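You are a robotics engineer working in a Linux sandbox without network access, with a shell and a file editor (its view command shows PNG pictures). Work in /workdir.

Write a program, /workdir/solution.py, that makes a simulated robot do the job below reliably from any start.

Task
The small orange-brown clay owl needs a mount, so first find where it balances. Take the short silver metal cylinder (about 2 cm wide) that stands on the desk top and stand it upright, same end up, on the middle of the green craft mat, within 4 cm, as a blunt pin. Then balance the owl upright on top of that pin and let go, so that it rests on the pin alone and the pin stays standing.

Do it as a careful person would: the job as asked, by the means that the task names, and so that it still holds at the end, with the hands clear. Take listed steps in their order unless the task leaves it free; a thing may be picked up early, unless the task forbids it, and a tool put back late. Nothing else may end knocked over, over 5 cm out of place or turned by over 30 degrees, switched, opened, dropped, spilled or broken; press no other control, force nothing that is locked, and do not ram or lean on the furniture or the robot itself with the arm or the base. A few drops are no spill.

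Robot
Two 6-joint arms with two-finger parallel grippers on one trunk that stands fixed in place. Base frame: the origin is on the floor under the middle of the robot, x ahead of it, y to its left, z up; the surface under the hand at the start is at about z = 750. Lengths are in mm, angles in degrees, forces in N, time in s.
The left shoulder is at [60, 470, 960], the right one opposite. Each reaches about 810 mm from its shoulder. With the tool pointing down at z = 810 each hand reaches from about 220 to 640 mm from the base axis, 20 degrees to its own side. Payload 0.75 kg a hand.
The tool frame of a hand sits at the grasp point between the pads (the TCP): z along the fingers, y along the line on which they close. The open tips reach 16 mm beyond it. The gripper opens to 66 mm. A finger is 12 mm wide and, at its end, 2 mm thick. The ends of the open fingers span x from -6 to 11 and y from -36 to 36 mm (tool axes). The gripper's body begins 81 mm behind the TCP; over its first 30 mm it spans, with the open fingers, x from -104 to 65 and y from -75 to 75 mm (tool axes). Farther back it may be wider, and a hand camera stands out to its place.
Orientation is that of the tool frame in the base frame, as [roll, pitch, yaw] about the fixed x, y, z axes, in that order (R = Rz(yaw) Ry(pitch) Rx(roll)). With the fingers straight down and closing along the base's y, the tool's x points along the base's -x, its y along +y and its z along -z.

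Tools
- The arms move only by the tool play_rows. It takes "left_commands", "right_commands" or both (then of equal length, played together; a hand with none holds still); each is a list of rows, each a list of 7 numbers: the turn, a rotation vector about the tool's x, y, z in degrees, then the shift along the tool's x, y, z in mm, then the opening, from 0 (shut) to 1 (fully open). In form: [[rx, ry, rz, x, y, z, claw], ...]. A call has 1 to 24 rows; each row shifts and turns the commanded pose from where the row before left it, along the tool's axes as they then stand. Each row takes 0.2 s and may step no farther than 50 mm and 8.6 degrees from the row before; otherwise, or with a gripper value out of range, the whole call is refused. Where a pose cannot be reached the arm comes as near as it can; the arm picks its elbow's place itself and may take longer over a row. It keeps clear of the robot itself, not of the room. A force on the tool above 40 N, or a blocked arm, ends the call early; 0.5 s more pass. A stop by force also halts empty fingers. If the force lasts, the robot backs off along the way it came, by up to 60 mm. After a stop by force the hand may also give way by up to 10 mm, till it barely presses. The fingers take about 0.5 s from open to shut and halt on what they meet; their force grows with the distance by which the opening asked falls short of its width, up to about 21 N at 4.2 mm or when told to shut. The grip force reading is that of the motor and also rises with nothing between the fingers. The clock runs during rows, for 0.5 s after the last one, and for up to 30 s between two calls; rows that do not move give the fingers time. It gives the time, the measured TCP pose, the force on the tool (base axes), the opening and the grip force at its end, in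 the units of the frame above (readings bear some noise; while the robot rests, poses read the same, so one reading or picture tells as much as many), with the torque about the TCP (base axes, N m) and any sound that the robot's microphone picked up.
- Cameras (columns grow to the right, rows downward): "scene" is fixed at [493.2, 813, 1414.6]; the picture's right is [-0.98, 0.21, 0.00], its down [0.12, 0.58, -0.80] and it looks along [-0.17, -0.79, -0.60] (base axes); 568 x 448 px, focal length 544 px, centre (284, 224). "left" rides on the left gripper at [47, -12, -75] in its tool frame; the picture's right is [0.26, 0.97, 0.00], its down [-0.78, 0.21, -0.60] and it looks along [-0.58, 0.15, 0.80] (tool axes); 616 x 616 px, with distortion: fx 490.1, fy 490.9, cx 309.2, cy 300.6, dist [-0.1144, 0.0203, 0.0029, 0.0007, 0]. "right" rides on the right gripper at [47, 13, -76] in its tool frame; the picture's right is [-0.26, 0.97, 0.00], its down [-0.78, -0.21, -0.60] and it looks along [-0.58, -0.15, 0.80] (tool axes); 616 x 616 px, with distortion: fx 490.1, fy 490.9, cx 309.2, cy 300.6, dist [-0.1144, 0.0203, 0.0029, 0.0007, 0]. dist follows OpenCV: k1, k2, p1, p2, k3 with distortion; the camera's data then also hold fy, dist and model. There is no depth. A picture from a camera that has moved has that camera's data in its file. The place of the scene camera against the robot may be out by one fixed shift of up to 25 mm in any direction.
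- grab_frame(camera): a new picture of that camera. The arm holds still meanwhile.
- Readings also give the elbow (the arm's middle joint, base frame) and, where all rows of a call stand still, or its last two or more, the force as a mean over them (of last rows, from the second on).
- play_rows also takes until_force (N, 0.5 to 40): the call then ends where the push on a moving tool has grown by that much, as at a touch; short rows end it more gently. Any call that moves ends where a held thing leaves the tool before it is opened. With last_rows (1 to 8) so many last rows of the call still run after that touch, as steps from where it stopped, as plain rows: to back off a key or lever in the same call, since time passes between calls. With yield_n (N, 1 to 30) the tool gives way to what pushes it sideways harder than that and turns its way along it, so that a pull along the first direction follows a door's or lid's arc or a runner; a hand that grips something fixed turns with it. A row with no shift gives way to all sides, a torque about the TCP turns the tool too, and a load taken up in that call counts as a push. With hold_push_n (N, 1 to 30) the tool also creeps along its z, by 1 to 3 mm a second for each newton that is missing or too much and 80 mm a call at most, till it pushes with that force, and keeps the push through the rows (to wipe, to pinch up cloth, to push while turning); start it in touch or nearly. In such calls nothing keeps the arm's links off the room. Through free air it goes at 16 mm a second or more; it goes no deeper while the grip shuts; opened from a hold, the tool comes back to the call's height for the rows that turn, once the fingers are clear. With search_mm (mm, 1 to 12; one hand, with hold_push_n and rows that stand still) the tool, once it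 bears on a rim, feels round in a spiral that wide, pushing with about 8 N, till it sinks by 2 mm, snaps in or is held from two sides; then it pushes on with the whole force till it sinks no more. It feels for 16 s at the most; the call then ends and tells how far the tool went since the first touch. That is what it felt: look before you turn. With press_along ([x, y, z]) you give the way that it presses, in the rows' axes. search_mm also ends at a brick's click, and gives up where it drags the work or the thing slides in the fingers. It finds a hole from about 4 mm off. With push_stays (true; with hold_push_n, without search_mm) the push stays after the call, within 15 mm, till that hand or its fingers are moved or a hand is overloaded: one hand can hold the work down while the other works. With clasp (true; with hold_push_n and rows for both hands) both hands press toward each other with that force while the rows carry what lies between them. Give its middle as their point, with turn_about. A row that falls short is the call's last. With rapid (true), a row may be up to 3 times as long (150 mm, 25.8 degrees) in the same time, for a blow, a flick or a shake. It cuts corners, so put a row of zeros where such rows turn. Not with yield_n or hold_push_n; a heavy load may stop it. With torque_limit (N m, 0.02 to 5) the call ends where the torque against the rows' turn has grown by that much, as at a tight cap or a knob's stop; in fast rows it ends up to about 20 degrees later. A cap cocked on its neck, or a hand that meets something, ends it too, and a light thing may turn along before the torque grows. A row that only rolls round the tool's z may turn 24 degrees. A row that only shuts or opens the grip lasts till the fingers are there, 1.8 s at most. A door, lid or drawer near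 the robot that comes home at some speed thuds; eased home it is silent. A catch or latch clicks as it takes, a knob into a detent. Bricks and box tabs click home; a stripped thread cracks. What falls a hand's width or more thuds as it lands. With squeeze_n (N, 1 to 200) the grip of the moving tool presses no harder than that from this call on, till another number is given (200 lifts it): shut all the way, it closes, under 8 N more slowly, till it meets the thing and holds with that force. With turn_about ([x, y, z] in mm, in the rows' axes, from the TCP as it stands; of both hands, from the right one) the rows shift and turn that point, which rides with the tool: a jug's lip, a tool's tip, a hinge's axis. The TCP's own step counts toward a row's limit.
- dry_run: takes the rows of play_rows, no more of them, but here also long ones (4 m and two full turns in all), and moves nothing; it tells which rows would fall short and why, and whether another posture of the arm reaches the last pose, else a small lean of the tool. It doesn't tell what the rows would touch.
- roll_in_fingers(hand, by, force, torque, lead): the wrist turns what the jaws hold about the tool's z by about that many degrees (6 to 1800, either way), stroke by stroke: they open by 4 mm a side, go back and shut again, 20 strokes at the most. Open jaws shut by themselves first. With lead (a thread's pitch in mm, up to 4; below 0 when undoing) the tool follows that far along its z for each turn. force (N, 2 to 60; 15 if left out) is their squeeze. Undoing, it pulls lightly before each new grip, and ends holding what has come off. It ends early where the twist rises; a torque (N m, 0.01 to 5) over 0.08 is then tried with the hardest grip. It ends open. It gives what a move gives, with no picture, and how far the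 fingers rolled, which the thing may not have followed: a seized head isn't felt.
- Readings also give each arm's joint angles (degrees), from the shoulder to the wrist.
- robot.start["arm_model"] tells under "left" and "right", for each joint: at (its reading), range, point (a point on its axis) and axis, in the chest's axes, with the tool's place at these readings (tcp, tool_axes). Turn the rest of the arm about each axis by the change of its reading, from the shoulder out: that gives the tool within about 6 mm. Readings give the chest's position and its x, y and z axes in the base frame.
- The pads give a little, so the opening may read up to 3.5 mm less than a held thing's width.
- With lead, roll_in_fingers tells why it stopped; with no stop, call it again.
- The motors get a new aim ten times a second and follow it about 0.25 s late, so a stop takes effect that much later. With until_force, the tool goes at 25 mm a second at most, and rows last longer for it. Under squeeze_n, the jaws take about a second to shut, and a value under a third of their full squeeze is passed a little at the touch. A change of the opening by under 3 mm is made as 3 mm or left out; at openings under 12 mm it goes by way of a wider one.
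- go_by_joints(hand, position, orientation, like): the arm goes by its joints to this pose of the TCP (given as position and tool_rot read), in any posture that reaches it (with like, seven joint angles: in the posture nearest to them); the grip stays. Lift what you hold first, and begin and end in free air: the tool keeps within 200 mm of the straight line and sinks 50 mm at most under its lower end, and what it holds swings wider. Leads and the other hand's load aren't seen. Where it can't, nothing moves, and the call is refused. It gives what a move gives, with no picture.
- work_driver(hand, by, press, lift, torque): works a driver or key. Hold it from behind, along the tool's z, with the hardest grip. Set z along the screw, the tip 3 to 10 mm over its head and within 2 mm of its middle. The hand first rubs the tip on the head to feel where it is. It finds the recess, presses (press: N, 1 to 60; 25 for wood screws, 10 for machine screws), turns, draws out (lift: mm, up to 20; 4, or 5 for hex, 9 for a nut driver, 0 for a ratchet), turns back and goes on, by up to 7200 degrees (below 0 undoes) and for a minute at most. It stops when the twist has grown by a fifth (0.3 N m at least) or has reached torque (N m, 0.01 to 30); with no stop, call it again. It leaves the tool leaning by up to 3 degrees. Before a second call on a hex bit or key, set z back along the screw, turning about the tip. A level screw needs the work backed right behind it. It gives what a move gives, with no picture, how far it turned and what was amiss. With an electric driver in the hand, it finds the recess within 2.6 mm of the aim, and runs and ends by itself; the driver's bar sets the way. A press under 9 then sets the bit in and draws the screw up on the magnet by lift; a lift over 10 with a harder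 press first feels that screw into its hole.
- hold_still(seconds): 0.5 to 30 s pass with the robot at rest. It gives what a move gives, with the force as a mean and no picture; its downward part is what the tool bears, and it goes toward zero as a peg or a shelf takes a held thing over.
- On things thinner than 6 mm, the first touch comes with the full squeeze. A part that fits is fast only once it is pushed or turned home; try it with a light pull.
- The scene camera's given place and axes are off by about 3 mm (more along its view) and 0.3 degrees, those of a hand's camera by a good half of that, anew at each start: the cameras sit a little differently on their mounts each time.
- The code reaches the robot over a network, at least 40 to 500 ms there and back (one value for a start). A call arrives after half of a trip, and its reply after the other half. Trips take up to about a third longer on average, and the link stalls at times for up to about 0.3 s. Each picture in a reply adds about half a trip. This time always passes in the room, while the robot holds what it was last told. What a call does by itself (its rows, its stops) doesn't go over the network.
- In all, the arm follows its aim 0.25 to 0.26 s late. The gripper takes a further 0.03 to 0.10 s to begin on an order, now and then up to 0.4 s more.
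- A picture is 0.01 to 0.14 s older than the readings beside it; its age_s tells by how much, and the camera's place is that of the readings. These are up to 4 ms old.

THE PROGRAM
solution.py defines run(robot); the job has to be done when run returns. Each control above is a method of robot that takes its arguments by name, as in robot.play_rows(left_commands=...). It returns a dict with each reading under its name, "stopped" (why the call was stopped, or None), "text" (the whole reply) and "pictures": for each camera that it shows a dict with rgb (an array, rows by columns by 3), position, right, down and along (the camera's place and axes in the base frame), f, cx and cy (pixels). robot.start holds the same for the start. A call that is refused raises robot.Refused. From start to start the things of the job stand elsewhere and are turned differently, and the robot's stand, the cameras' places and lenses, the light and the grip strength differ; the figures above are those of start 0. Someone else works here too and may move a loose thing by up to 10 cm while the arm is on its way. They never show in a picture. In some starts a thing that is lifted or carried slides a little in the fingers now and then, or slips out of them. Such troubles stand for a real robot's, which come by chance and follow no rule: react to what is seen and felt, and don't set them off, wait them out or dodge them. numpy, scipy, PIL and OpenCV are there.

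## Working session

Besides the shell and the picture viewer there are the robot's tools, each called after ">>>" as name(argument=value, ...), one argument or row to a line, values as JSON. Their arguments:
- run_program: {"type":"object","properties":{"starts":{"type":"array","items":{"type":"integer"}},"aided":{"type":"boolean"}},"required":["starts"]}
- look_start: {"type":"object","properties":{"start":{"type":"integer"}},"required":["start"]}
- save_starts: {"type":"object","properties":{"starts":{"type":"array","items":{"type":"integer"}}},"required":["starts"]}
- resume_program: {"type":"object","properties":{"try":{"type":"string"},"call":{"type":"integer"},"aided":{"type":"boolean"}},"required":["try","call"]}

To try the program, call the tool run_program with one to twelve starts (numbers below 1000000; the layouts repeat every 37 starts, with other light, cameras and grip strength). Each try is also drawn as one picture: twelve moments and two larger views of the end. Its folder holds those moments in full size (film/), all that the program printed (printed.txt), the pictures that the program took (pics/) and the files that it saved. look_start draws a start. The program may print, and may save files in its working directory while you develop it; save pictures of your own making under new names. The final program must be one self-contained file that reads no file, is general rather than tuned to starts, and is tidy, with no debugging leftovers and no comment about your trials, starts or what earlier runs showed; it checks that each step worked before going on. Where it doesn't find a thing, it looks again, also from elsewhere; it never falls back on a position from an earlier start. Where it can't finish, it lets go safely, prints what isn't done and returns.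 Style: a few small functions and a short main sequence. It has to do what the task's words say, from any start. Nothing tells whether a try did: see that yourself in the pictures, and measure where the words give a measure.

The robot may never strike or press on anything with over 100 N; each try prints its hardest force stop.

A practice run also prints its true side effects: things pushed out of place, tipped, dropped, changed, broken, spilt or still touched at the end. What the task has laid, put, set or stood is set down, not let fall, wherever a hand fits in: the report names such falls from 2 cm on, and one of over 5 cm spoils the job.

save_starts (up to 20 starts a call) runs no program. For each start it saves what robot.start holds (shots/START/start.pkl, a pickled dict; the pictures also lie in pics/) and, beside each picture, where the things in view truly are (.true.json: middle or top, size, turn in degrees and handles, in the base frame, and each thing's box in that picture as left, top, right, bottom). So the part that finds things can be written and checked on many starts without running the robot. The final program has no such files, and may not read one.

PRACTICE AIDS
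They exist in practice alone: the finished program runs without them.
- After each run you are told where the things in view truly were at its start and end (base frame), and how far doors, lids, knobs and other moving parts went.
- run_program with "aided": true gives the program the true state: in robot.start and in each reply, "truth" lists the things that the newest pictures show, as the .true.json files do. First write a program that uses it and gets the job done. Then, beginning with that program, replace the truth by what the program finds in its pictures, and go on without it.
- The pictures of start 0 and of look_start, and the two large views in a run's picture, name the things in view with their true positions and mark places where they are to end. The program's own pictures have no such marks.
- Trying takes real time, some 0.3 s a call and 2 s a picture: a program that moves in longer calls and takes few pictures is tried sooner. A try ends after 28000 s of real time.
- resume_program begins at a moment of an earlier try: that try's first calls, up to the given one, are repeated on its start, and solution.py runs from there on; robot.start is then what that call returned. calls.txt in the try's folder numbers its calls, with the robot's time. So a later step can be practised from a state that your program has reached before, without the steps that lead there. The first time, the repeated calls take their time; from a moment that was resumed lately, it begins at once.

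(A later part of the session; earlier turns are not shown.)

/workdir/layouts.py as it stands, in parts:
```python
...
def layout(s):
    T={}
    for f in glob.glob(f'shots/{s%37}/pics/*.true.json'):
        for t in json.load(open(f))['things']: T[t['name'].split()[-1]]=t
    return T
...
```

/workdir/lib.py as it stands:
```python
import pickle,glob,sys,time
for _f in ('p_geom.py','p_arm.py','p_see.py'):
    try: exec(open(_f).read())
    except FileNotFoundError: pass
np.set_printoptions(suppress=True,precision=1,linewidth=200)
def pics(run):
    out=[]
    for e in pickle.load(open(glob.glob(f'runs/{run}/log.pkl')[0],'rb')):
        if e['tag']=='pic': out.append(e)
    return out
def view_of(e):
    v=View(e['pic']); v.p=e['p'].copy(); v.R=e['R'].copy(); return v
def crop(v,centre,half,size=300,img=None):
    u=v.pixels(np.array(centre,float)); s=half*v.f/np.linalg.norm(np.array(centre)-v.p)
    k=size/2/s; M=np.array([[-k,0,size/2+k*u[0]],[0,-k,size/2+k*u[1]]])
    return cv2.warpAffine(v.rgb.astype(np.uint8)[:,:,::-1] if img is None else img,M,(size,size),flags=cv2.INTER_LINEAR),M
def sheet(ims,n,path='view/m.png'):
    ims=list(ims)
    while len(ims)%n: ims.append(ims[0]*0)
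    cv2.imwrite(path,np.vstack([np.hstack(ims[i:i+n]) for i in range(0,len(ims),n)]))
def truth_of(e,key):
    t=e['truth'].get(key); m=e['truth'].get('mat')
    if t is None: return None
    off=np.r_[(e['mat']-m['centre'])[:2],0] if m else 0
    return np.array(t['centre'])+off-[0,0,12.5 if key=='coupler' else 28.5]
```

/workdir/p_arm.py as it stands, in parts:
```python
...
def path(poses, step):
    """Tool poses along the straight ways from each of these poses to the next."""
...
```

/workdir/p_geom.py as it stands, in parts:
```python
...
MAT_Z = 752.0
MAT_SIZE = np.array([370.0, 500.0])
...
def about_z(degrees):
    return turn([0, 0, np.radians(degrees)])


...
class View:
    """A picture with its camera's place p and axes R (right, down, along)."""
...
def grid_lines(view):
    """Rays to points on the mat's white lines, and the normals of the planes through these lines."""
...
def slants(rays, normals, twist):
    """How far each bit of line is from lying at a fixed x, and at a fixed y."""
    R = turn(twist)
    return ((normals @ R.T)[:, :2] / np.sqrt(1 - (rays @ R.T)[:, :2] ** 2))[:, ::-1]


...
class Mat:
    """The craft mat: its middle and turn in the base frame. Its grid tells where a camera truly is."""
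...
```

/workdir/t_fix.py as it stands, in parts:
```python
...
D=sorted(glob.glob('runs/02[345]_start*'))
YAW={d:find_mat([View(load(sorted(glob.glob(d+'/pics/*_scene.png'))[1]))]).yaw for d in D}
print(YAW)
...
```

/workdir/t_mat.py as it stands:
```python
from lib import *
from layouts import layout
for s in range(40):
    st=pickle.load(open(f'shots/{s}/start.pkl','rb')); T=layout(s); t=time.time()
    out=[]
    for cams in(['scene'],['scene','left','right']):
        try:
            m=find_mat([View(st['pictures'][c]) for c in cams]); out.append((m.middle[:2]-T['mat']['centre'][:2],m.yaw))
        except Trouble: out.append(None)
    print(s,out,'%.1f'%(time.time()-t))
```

```bash
cd /workdir && cat layouts.py; python3 - <<'E'
from layouts import layout
for s in range(37):
    T=layout(s); print(s,{k:(v['centre'],v.get('turn',v.get('yaw'))) for k,v in T.items()})
E
python3 t_mat.py
```

```text
import json,glob,numpy as np
def layout(s):
    T={}
    for f in glob.glob(f'shots/{s%37}/pics/*.true.json'):
        for t in json.load(open(f))['things']: T[t['name'].split()[-1]]=t
    return T
if __name__=='__main__':
    for s in range(37):
        T=layout(s); m=np.array(T['mat']['centre'][:2]); row=[s,*m]
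        for k in('coupler','owl'):
            row+=list(T[k]['centre'][:2]) if k in T else [np.nan]*2
        row+=[T['owl']['yaw']]
        for sh in([60,470],[60,-470]):
            row+=[np.linalg.norm(np.array(row[i:i+2])-sh) for i in(1,3,5)]
        print('%2d mat %3d %4d pin %3.0f %4.0f owl %3.0f %4.0f yaw %4d | L %3.0f %3.0f %3.0f | R %3.0f %3.0f %3.0f'%tuple(row))
0 {'coupler': ([258.0, 193.0, 762.0], 71.0), 'mat': ([545.0, 122.0, 751.0], -90.0), 'owl': ([309.0, -136.0, 778.0], 101.0), 'mouse': ([365.0, -228.0, 765.0], -96.0), 'mount': ([399.0, 440.0, 758.0], -90.0), 'tube': ([556.0, -294.0, 1097.0], None)}
1 {'coupler': ([308.0, 151.0, 762.0], -31.0), 'mat': ([595.0, -28.0, 751.0], -90.0), 'owl': ([327.0, -147.0, 778.0], -112.0), 'mount': ([449.0, 290.0, 758.0], -90.0), 'mouse': ([415.0, -378.0, 765.0], -96.0), 'lid': ([440.0, 570.0, 774.0], None), 'laptop': ([440.0, 570.0, 758.0], -90.0), 'tube': ([606.0, -444.0, 1097.0], None)}
2 {'coupler': ([265.0, 97.0, 762.0], -63.0), 'mat': ([545.0, 22.0, 751.0], -90.0), 'owl': ([250.0, -233.0, 778.0], -133.0), 'mouse': ([365.0, -328.0, 765.0], -96.0), 'tube': ([705.0, -335.0, 1129.0], None), 'head': ([537.0, -554.0, 924.0], None), 'mount': ([399.0, 340.0, 758.0], -90.0), 'gantry': ([591.0, -554.0, 896.0], None)}
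3 {'coupler': ([225.0, 208.0, 762.0], -151.0), 'mat': ([495.0, 22.0, 751.0], -90.0), 'owl': ([255.0, -159.0, 778.0], 148.0), 'mount': ([349.0, 340.0, 758.0], -90.0), 'mouse': ([315.0, -328.0, 765.0], -96.0), 'tube': ([655.0, -335.0, 1129.0], None), 'lid': ([340.0, 620.0, 774.0], None), 'laptop': ([340.0, 620.0, 758.0], -90.0), 'hub': ([550.0, 580.0, 765.0], -90.0), 'cable': ([694.0, 374.0, 753.0], None)}
4 {'coupler': ([303.0, 169.0, 762.0], 1.0), 'mat': ([545.0, 22.0, 751.0], -90.0), 'owl': ([332.0, -144.0, 778.0], 110.0), 'mount': ([399.0, 340.0, 758.0], -90.0), 'mouse': ([365.0, -328.0, 765.0], -96.0), 'tube': ([556.0, -394.0, 1097.0], None)}
5 {'coupler': ([286.0, 226.0, 762.0], 59.0), 'mat': ([495.0, 72.0, 751.0], -90.0), 'owl': ([244.0, -127.0, 778.0], 114.0), 'mount': ([349.0, 390.0, 758.0], -90.0), 'mouse': ([315.0, -278.0, 765.0], -96.0), 'cable': ([694.0, 424.0, 753.0], None), 'tube': ([655.0, -285.0, 1129.0], None), 'hub': ([550.0, 630.0, 765.0], -90.0), 'lid': ([340.0, 670.0, 774.0], None), 'laptop': ([340.0, 670.0, 758.0], -90.0), 'lead': ([694.0, -210.0, 753.0], None)}
6 {'coupler': ([315.0, 152.0, 762.0], 127.0), 'mat': ([545.0, 72.0, 751.0], -90.0), 'owl': ([292.0, -146.0, 778.0], -48.0), 'tube': ([556.0, -344.0, 1097.0], None), 'mouse': ([365.0, -278.0, 765.0], -96.0), 'mount': ([399.0, 390.0, 758.0], -90.0)}
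7 {'coupler': ([339.0, 27.0, 762.0], -139.0), 'mat': ([545.0, -28.0, 751.0], -90.0), 'owl': ([306.0, -200.0, 778.0], -13.0), 'mouse': ([365.0, -378.0, 765.0], -96.0), 'tube': ([705.0, -385.0, 1129.0], None), 'mount': ([399.0, 290.0, 758.0], -90.0), 'head': ([537.0, -604.0, 924.0], None)}
8 {'coupler': ([376.0, 156.0, 762.0], 13.0), 'mat': ([595.0, 22.0, 751.0], -90.0), 'owl': ([340.0, -165.0, 778.0], 131.0), 'mount': ([449.0, 340.0, 758.0], -90.0), 'mouse': ([415.0, -328.0, 765.0], -96.0), 'lid': ([440.0, 620.0, 774.0], None), 'laptop': ([440.0, 620.0, 758.0], -90.0), 'tube': ([606.0, -394.0, 1097.0], None), 'hub': ([650.0, 580.0, 765.0], -90.0), 'cable': ([794.0, 374.0, 753.0], None)}
9 {'coupler': ([303.0, 187.0, 762.0], 28.0), 'mat': ([595.0, 72.0, 751.0], -90.0), 'owl': ([373.0, -127.0, 778.0], -40.0), 'mouse': ([415.0, -278.0, 765.0], -96.0), 'mount': ([449.0, 390.0, 758.0], -90.0), 'tube': ([606.0, -344.0, 1097.0], None)}
10 {'coupler': ([251.0, 31.0, 762.0], -158.0), 'mat': ([545.0, 22.0, 751.0], -90.0), 'owl': ([327.0, -146.0, 778.0], -78.0), 'mount': ([399.0, 340.0, 758.0], -90.0), 'mouse': ([365.0, -328.0, 765.0], -96.0), 'tube': ([556.0, -394.0, 1097.0], None)}
11 {'coupler': ([341.0, 106.0, 762.0], 154.0), 'mat': ([595.0, 22.0, 751.0], -90.0), 'owl': ([347.0, -149.0, 778.0], -68.0), 'mount': ([449.0, 340.0, 758.0], -90.0), 'mouse': ([415.0, -328.0, 765.0], -96.0), 'tube': ([606.0, -394.0, 1097.0], None)}
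12 {'coupler': ([243.0, 86.0, 762.0], 119.0), 'mat': ([545.0, 22.0, 751.0], -90.0), 'owl': ([278.0, -75.0, 778.0], 23.0), 'mount': ([399.0, 340.0, 758.0], -90.0), 'mouse': ([365.0, -328.0, 765.0], -96.0), 'tube': ([705.0, -335.0, 1129.0], None)}
13 {'coupler': ([285.0, 147.0, 762.0], -78.0), 'mat': ([545.0, 22.0, 751.0], -90.0), 'owl': ([268.0, 35.0, 778.0], 169.0), 'mount': ([399.0, 340.0, 758.0], -90.0), 'lid': ([390.0, 620.0, 774.0], None), 'stick': ([600.0, 580.0, 803.0], -90.0), 'laptop': ([390.0, 620.0, 758.0], -90.0), 'hub': ([600.0, 580.0, 765.0], -90.0), 'mouse': ([365.0, -328.0, 765.0], -96.0), 'tube': ([556.0, -394.0, 1097.0], None), 'cable': ([744.0, 374.0, 753.0], None)}
14 {'coupler': ([253.0, 48.0, 762.0], -57.0), 'mat': ([545.0, -78.0, 751.0], -90.0), 'owl': ([316.0, -273.0, 778.0], 179.0), 'tube': ([705.0, -435.0, 1129.0], None), 'mount': ([399.0, 240.0, 758.0], -90.0), 'mouse': ([365.0, -428.0, 765.0], -96.0)}
15 {'coupler': ([253.0, 86.0, 762.0], 53.0), 'mat': ([495.0, -28.0, 751.0], -90.0), 'owl': ([235.0, -35.0, 778.0], 51.0), 'mount': ([349.0, 290.0, 758.0], -90.0), 'tube': ([655.0, -385.0, 1129.0], None), 'mouse': ([315.0, -378.0, 765.0], -96.0)}
16 {'coupler': ([288.0, 168.0, 762.0], -17.0), 'mat': ([545.0, 22.0, 751.0], -90.0), 'owl': ([268.0, -142.0, 778.0], 9.0), 'mount': ([399.0, 340.0, 758.0], -90.0), 'mouse': ([365.0, -328.0, 765.0], -96.0), 'tube': ([705.0, -335.0, 1129.0], None)}
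17 {'coupler': ([227.0, 93.0, 762.0], 169.0), 'mat': ([495.0, 22.0, 751.0], -90.0), 'owl': ([213.0, -145.0, 778.0], -141.0), 'mount': ([349.0, 340.0, 758.0], -90.0), 'mouse': ([315.0, -328.0, 765.0], -96.0), 'cable': ([694.0, 374.0, 753.0], None)}
18 {'coupler': ([247.0, 86.0, 762.0], -147.0), 'mat': ([545.0, -78.0, 751.0], -90.0), 'owl': ([320.0, -329.0, 778.0], -171.0), 'tube': ([705.0, -435.0, 1129.0], None), 'mouse': ([365.0, -428.0, 765.0], -96.0), 'mount': ([399.0, 240.0, 758.0], -90.0)}
19 {'coupler': ([304.0, 175.0, 762.0], -137.0), 'mat': ([545.0, 72.0, 751.0], -90.0), 'owl': ([293.0, -160.0, 778.0], -157.0), 'mouse': ([365.0, -278.0, 765.0], -96.0), 'tube': ([705.0, -285.0, 1129.0], None), 'mount': ([399.0, 390.0, 758.0], -90.0)}
20 {'coupler': ([227.0, 159.0, 762.0], 136.0), 'mat': ([495.0, 122.0, 751.0], -90.0), 'owl': ([230.0, -108.0, 778.0], 144.0), 'mouse': ([315.0, -228.0, 765.0], -96.0), 'mount': ([349.0, 440.0, 758.0], -90.0), 'lead': ([694.0, -160.0, 753.0], None), 'cable': ([694.0, 474.0, 753.0], None)}
21 {'coupler': ([327.0, -18.0, 762.0], -112.0), 'mat': ([595.0, -78.0, 751.0], -90.0), 'owl': ([383.0, -241.0, 778.0], 164.0), 'mouse': ([415.0, -428.0, 765.0], -96.0), 'tube': ([755.0, -435.0, 1129.0], None), 'mount': ([449.0, 240.0, 758.0], -90.0), 'gantry': ([641.0, -654.0, 896.0], None), 'lead': ([794.0, -360.0, 753.0], None), 'bed': ([588.0, -697.0, 846.0], None), 'plate': ([580.0, -699.0, 854.0], -90.0)}
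22 {'coupler': ([271.0, 57.0, 762.0], 136.0), 'mat': ([495.0, 72.0, 751.0], -90.0), 'owl': ([257.0, -21.0, 778.0], -69.0), 'mount': ([349.0, 390.0, 758.0], -90.0), 'tube': ([655.0, -285.0, 1129.0], None), 'mouse': ([315.0, -278.0, 765.0], -96.0), 'cable': ([694.0, 424.0, 753.0], None)}
23 {'coupler': ([352.0, 236.0, 762.0], -82.0), 'mat': ([595.0, 72.0, 751.0], -90.0), 'owl': ([342.0, -165.0, 778.0], -96.0), 'mount': ([449.0, 390.0, 758.0], -90.0), 'mouse': ([415.0, -278.0, 765.0], -96.0), 'lid': ([440.0, 670.0, 774.0], None), 'tube': ([606.0, -344.0, 1097.0], None), 'laptop': ([440.0, 670.0, 758.0], -90.0), 'stick': ([650.0, 630.0, 803.0], -90.0)}
24 {'coupler': ([394.0, 69.0, 762.0], 50.0), 'mat': ([595.0, -28.0, 751.0], -90.0), 'owl': ([341.0, -262.0, 778.0], -122.0), 'mouse': ([415.0, -378.0, 765.0], -96.0), 'tube': ([755.0, -385.0, 1129.0], None), 'mount': ([449.0, 290.0, 758.0], -90.0)}
25 {'coupler': ([374.0, 93.0, 762.0], -4.0), 'mat': ([595.0, -28.0, 751.0], -90.0), 'owl': ([317.0, -183.0, 778.0], 152.0), 'mount': ([449.0, 290.0, 758.0], -90.0), 'mouse': ([415.0, -378.0, 765.0], -96.0), 'tube': ([606.0, -444.0, 1097.0], None)}
26 {'coupler': ([311.0, 132.0, 762.0], 48.0), 'mat': ([545.0, -28.0, 751.0], -90.0), 'owl': ([331.0, -6.0, 778.0], -80.0), 'mount': ([399.0, 290.0, 758.0], -90.0), 'mouse': ([365.0, -378.0, 765.0], -96.0), 'lid': ([390.0, 570.0, 774.0], None), 'laptop': ([390.0, 570.0, 758.0], -90.0)}
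27 {'coupler': ([348.0, 146.0, 762.0], -152.0), 'mat': ([595.0, 72.0, 751.0], -90.0), 'owl': ([376.0, -64.0, 778.0], -89.0), 'mount': ([449.0, 390.0, 758.0], -90.0), 'mouse': ([415.0, -278.0, 765.0], -96.0), 'tube': ([606.0, -344.0, 1097.0], None), 'lid': ([440.0, 670.0, 774.0], None), 'stick': ([650.0, 630.0, 803.0], -90.0), 'laptop': ([440.0, 670.0, 758.0], -90.0), 'cable': ([794.0, 424.0, 753.0], None)}
28 {'coupler': ([297.0, 108.0, 762.0], 144.0), 'mat': ([545.0, -78.0, 751.0], -90.0), 'owl': ([272.0, -181.0, 778.0], -42.0), 'mount': ([399.0, 240.0, 758.0], -90.0), 'mouse': ([365.0, -428.0, 765.0], -96.0), 'tube': ([556.0, -494.0, 1097.0], None)}
29 {'coupler': ([316.0, 170.0, 762.0], 127.0), 'mat': ([545.0, 22.0, 751.0], -90.0), 'owl': ([272.0, -230.0, 778.0], 2.0), 'mouse': ([365.0, -328.0, 765.0], -96.0), 'tube': ([556.0, -394.0, 1097.0], None), 'mount': ([399.0, 340.0, 758.0], -90.0)}
30 {'coupler': ([248.0, 142.0, 762.0], 27.0), 'mat': ([545.0, 22.0, 751.0], -90.0), 'owl': ([300.0, -48.0, 778.0], -45.0), 'mount': ([399.0, 340.0, 758.0], -90.0), 'mouse': ([365.0, -328.0, 765.0], -96.0), 'stick': ([600.0, 580.0, 803.0], -90.0), 'lid': ([390.0, 620.0, 774.0], None), 'laptop': ([390.0, 620.0, 758.0], -90.0), 'tube': ([556.0, -394.0, 1097.0], None), 'cable': ([744.0, 374.0, 753.0], None)}
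31 {'coupler': ([255.0, 199.0, 762.0], 139.0), 'mat': ([545.0, 22.0, 751.0], -90.0), 'owl': ([263.0, -195.0, 778.0], -105.0), 'mount': ([399.0, 340.0, 758.0], -90.0), 'mouse': ([365.0, -328.0, 765.0], -96.0), 'tube': ([556.0, -394.0, 1097.0], None)}
32 {'coupler': ([311.0, 64.0, 762.0], 40.0), 'mat': ([545.0, -28.0, 751.0], -90.0), 'owl': ([252.0, -135.0, 778.0], -158.0), 'mouse': ([365.0, -378.0, 765.0], -96.0), 'mount': ([399.0, 290.0, 758.0], -90.0), 'tube': ([705.0, -385.0, 1129.0], None)}
33 {'coupler': ([306.0, 66.0, 762.0], 35.0), 'mat': ([545.0, 22.0, 751.0], -90.0), 'owl': ([299.0, 12.0, 778.0], -63.0), 'mount': ([399.0, 340.0, 758.0], -90.0), 'mouse': ([365.0, -328.0, 765.0], -96.0), 'tube': ([556.0, -394.0, 1097.0], None)}
34 {'coupler': ([215.0, 63.0, 762.0], 30.0), 'mat': ([495.0, 72.0, 751.0], -90.0), 'owl': ([238.0, -30.0, 778.0], 75.0), 'mouse': ([315.0, -278.0, 765.0], -96.0), 'tube': ([655.0, -285.0, 1129.0], None), 'mount': ([349.0, 390.0, 758.0], -90.0), 'head': ([487.0, -504.0, 924.0], None), 'lead': ([694.0, -210.0, 753.0], None)}
35 {'coupler': ([263.0, 100.0, 762.0], 134.0), 'mat': ([495.0, 72.0, 751.0], -90.0), 'owl': ([277.0, -85.0, 778.0], 149.0), 'mouse': ([315.0, -278.0, 765.0], -96.0), 'tube': ([506.0, -344.0, 1097.0], None), 'mount': ([349.0, 390.0, 758.0], -90.0), 'lead': ([694.0, -210.0, 753.0], None)}
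36 {'coupler': ([238.0, 63.0, 762.0], -158.0), 'mat': ([545.0, -78.0, 751.0], -90.0), 'owl': ([257.0, -167.0, 778.0], -124.0), 'mount': ([399.0, 240.0, 758.0], -90.0), 'mouse': ([365.0, -428.0, 765.0], -96.0), 'tube': ([705.0, -435.0, 1129.0], None)}
0 [(array([ 10., -12.]), 0), (array([2.5, 3. ]), 0)] 0.4
1 [(array([10., -2.]), 0), (array([10., -2.]), 0)] 0.3
2 [(array([-5., -7.]), 0), (array([  7.1, -10.5]), -4)] 0.3
3 [(array([  0., -12.]), 0), (array([ 0., -7.]), 0)] 0.3
4 [(array([ -5., -12.]), 0), (array([ -5., -12.]), 0)] 0.3
5 [(array([15., -7.]), 0), (array([15., -7.]), 0)] 0.3
6 [(array([ 0., -7.]), 0), (array([-7.6, 11.8]), 2)] 0.4
7 [(array([-5., -7.]), 0), (array([-5., -7.]), 0)] 0.4
8 [(array([-5., -7.]), 0), (array([-5.,  3.]), 0)] 0.4
9 [(array([-10.,  -7.]), 0), (array([-5., -7.]), 0)] 0.3
10 [(array([ 20., -12.]), 0), (array([ 15., -12.]), 0)] 0.4
11 [(array([ -5., -12.]), 0), (array([-5.4, -1.4]), 2)] 0.4
12 [(array([  5., -12.]), 0), (array([5., 8.]), 0)] 0.4
13 [(array([ -5., -12.]), 0), (array([ -5., -12.]), 0)] 0.4
14 [(array([ 5., 13.]), 0), (array([ 2.6, 12.1]), 2)] 0.4
15 [(array([  0., -22.]), 0), (array([-3.9,  5.1]), 2)] 0.4
16 [(array([  0., -17.]), 0), (array([  0., -17.]), 0)] 0.4
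17 [(array([-15., -12.]), 0), (array([-14.1,  -3.8]), -2)] 0.4
18 [(array([ 0., 33.]), 0), (array([ 3.1, 13.8]), -2)] 0.4
19 [(array([-5.,  8.]), 0), (array([-5.,  3.]), 0)] 0.3
20 [(array([15., -2.]), 0), (array([10., -2.]), 0)] 0.4
21 [(array([15., 13.]), 0), (array([7.7, 1.9]), -2)] 0.4
22 [(array([ -5., -12.]), 0), (array([-5., -7.]), 0)] 0.4
23 [(array([  5., -12.]), 0), (array([ 2.6, -7.8]), -2)] 0.4
24 [(array([-15., -12.]), 0), (array([-10.,  -2.]), 0)] 0.4
25 [(array([ 0., -2.]), 0), (array([10., -2.]), 0)] 0.4
26 [(array([ 25., -17.]), 0), (array([  5., -17.]), 0)] 0.4
27 [(array([  0., -12.]), 0), (array([ 0., -7.]), 0)] 0.3
28 [(array([-10., -17.]), 0), (array([-10.,  -7.]), 0)] 0.3
29 [(array([  5., -12.]), 0), (array([ 5. , -4.5]), 0)] 0.4
30 [(array([15., -7.]), 0), (array([ 5.8, -8.7]), -2)] 0.4
31 [(array([ 0., -7.]), 0), (array([-5., -7.]), 0)] 0.4
32 [(array([-15.,  13.]), 0), (array([-2.5,  8. ]), 0)] 0.4
33 [(array([ 0., -7.]), 0), (array([0., 3.]), 0)] 0.4
34 [(array([-10., -12.]), 0), (array([  0., -12.]), 0)] 0.4
35 [(array([-5., -2.]), 0), (array([10.,  3.]), 0)] 0.4
36 [(array([-5.,  3.]), 0), (array([-5.,  3.]), 0)] 0.4
37 [(array([5., 3.]), 0), (array([-5.,  8.]), 0)] 0.4
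38 [(array([-5., -7.]), 0), (array([5., 3.]), 0)] 0.4
39 [(array([10., -2.]), 0), (array([10., -2.]), 0)] 0.4
```

```bash
cd /workdir && cat > t_mat2.py <<'E'
from lib import *
from layouts import layout
import json
from PIL import Image
def load(path):
    d=json.load(open(path[:-4]+'.json')); d['rgb']=np.array(Image.open(path).convert('RGB')); return d
def fm(views,mode):
    cells = np.dstack([*np.meshgrid(np.arange(0, 1100, 5), np.arange(-700, 700, 5)), np.full((280, 220), MAT_Z)])
    best, size = (0, None), tuple(int(v) for v in MAT_SIZE / 5)
    ims=[]
    for view in views:
        g=view.rgb[...,1]
        ims.append(np.float32([view.mat-1.0*view.desk, view.mat-0.3*view.desk, view.mat-1.0*view.desk*(g>0.8*np.median(g[view.mat>0]))][mode]))
    for yaw in range(-8, 9, 1):
        points, green = cells @ about_z(yaw).T, 0
        for view,im in zip(views,ims):
            pixels = view.pixels(points).astype(np.float32)
            green += cv2.remap(im, pixels, None, cv2.INTER_NEAREST)
        green = cv2.blur(green, size, borderType=cv2.BORDER_CONSTANT)
        if green.max() > best[0]:
            best = green.max(), Mat(points[green >= green.max() - 1e-4].mean(0), yaw)
    return best
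for d in sorted(glob.glob('runs/02[2345]_start*')):
    s=int(d.split('start')[1]); T=layout(s); fs=sorted(glob.glob(d+'/pics/*_scene.png'))
    for f in fs[1],fs[-1]:
        v=View(load(f)); o=''
        for mode in range(3):
            sc,m=fm([v],mode); o+=' | %.2f %s %d'%(sc,m.middle[:2]-T['mat']['centre'][:2],m.yaw)
        L=grid_lines(v); y=None
        if L is not None:
            y=min(np.arange(-45,45,0.5),key=lambda y:np.minimum(abs(slants(*L,[0,0,-np.radians(y)])).min(1),0.12).mean())
        print(f[5:].replace('pics/',''),o,'lines',L and len(L[0]),y)
E
python3 t_mat2.py
```

```text
022_start4/003_scene.png  | 0.93 [ -5. -12.] 0 | 0.93 [ -5. -12.] 0 | 0.93 [ -5. -12.] 0 lines 3870 2.5
022_start4/003_scene.png  | 0.93 [ -5. -12.] 0 | 0.93 [ -5. -12.] 0 | 0.93 [ -5. -12.] 0 lines 3870 2.5
023_start11/003_scene.png  | 0.90 [ -4.7 -12.3] -1 | 0.90 [ -4.7 -12.3] -1 | 0.90 [ -4.7 -12.3] -1 lines 3445 3.0
023_start11/184_scene.png  | 0.88 [ -4.7 -12.3] -1 | 0.88 [ -4.7 -12.3] -1 | 0.88 [ -4.7 -12.3] -1 lines 3378 3.0
023_start13/003_scene.png  | 0.92 [ -5. -12.] 0 | 0.92 [ -5. -12.] 0 | 0.92 [ -5. -12.] 0 lines 3331 -0.5
023_start13/277_scene.png  | 0.90 [ -5. -12.] 0 | 0.91 [ -5. -12.] 0 | 0.90 [ -5. -12.] 0 lines 3259 -0.5
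023_start15/003_scene.png  | 0.96 [  0. -22.] 0 | 0.96 [  0. -22.] 0 | 0.96 [  0. -22.] 0 lines 4246 2.5
023_start15/226_scene.png  | 0.94 [  0. -22.] 0 | 0.94 [  0. -22.] 0 | 0.94 [  0. -22.] 0 lines 4185 2.0
023_start17/003_scene.png  | 0.80 [-15. -12.] 0 | 0.80 [-20. -12.] 0 | 0.80 [-15. -12.] 0 lines 3460 -2.5
023_start17/318_scene.png  | 0.78 [-15. -12.] 0 | 0.78 [-20. -12.] 0 | 0.78 [-15. -12.] 0 lines 3360 -2.5
023_start4/003_scene.png  | 0.93 [ -5. -12.] 0 | 0.93 [ -5. -12.] 0 | 0.93 [ -5. -12.] 0 lines 3872 2.5
023_start4/164_scene.png  | 0.90 [ -5. -12.] 0 | 0.91 [ -5. -12.] 0 | 0.91 [ -5. -12.] 0 lines 3781 2.5
023_start8/003_scene.png  | 0.79 [-5. -7.] 0 | 0.79 [-5. -7.] 0 | 0.79 [-5. -7.] 0 lines 3458 -0.5
023_start8/157_scene.png  | 0.77 [-5. -7.] 0 | 0.77 [-5. -7.] 0 | 0.77 [-5. -7.] 0 lines 3391 -0.5
024_start18/003_scene.png  | 0.95 [ 0. 33.] 0 | 0.95 [ 0. 33.] 0 | 0.95 [ 0. 33.] 0 lines 4969 1.5
024_start18/160_scene.png  | 0.92 [ 0. 33.] 0 | 0.93 [ 0. 33.] 0 | 0.92 [ 0. 33.] 0 lines 4805 1.5
024_start19/003_scene.png  | 0.98 [-5.  8.] 0 | 0.98 [-5.  8.] 0 | 0.98 [-5.  8.] 0 lines 2034 4.0
024_start19/226_scene.png  | 0.96 [-5.  8.] 0 | 0.97 [-5.  8.] 0 | 0.96 [-5.  8.] 0 lines 2014 4.0
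024_start20/003_scene.png  | 0.57 [15. -2.] 0 | 0.67 [13.  -3.1] 1 | 0.69 [15. -2.] 0 lines 2531 -1.0
024_start20/192_scene.png  | 0.54 [13.  -3.1] 1 | 0.65 [13.  -3.1] 1 | 0.67 [13.  -3.1] 1 lines 2413 -1.0
024_start21/003_scene.png  | 0.87 [10. 13.] 0 | 0.89 [10. 13.] 0 | 0.89 [10. 13.] 0 lines 3284 0.0
024_start21/156_scene.png  | 0.83 [10. 13.] 0 | 0.86 [10. 13.] 0 | 0.86 [10. 13.] 0 lines 3089 0.0
024_start23/003_scene.png  | 0.93 [  5. -12.] 0 | 0.93 [  5. -17.] 0 | 0.93 [  5.  -14.5] 0 lines 3871 2.5
024_start23/278_scene.png  | 0.91 [  5.  -14.5] 0 | 0.91 [  5. -17.] 0 | 0.91 [  5.  -14.5] 0 lines 3811 2.5
024_start24/003_scene.png  | 0.76 [-15.6 -12.1] -1 | 0.78 [-15.6 -12.1] -1 | 0.76 [-15.6 -12.1] -1 lines 3248 -3.0
024_start24/290_scene.png  | 0.74 [-15. -12.] 0 | 0.76 [-15. -12.] 0 | 0.74 [-15. -12.] 0 lines 3137 -3.5
025_start22/003_scene.png  | 0.86 [ -5. -12.] 0 | 0.86 [ -5. -12.] 0 | 0.86 [ -5. -12.] 0 lines 3666 0.0
025_start22/188_scene.png  | 0.84 [ -5. -12.] 0 | 0.84 [ -5. -12.] 0 | 0.84 [ -5. -12.] 0 lines 3577 0.0
025_start25/003_scene.png  | 1.00 [ 0. -2.] 0 | 1.00 [ 0. -2.] 0 | 1.00 [ 0. -2.] 0 lines 2809 -3.0
025_start25/154_scene.png  | 0.98 [ 0. -2.] 0 | 0.98 [ 0. -2.] 0 | 0.98 [ 0. -2.] 0 lines 2750 -0.5
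025_start26/003_scene.png  | 0.54 [ 25. -17.] 0 | 0.68 [ 25. -17.] 0 | 0.71 [ 25. -17.] 0 lines 1015 -4.0
025_start26/207_scene.png  | 0.43 [ 25. -17.] 0 | 0.61 [ 25. -17.] 0 | 0.68 [ 25. -17.] 0 lines 859 -5.0
025_start27/003_scene.png  | 0.84 [  1.1 -12.4] -1 | 0.88 [  1.1 -12.4] -1 | 0.84 [ 0.  -9.5] 0 lines 2124 -2.0
025_start27/152_scene.png  | 0.82 [  1.1 -12.4] -1 | 0.87 [  1.1 -12.4] -1 | 0.82 [ 0.  -9.5] 0 lines 2070 -2.5
025_start28/003_scene.png  | 0.97 [-10. -17.] 0 | 0.97 [-10. -17.] 0 | 0.97 [-10. -17.] 0 lines 3883 2.0
025_start28/179_scene.png  | 0.95 [ -8.2 -17.6] 1 | 0.95 [ -8.2 -17.6] 1 | 0.95 [ -8.2 -17.6] 1 lines 3807 2.0
025_start29/003_scene.png  | 0.95 [  5.2 -16.6] -1 | 0.95 [  5.2 -16.6] -1 | 0.95 [  5.2 -16.6] -1 lines 4248 2.5
025_start29/188_scene.png  | 0.93 [  5.2 -16.6] -1 | 0.93 [  5.2 -16.6] -1 | 0.93 [  5.2 -16.6] -1 lines 4130 3.0
025_start30/003_scene.png  | 0.34 [  9.9 -12.3] 1 | 0.56 [  9.9 -12.3] 1 | 0.56 [ 14.9 -12.2] 1 lines 1676 -0.5
025_start30/090_scene.png  | 0.27 [ 14.9 -12.2] 1 | 0.51 [ 14.9 -12.2] 1 | 0.55 [15. -7.] 0 lines 1613 -1.0
025_start31/003_scene.png  | 0.92 [ 0. -7.] 0 | 0.92 [ 0. -7.] 0 | 0.92 [ 0. -7.] 0 lines 3368 2.5
025_start31/156_scene.png  | 0.90 [ 0. -7.] 0 | 0.90 [ 0. -7.] 0 | 0.90 [ 0. -7.] 0 lines 3314 2.5
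```

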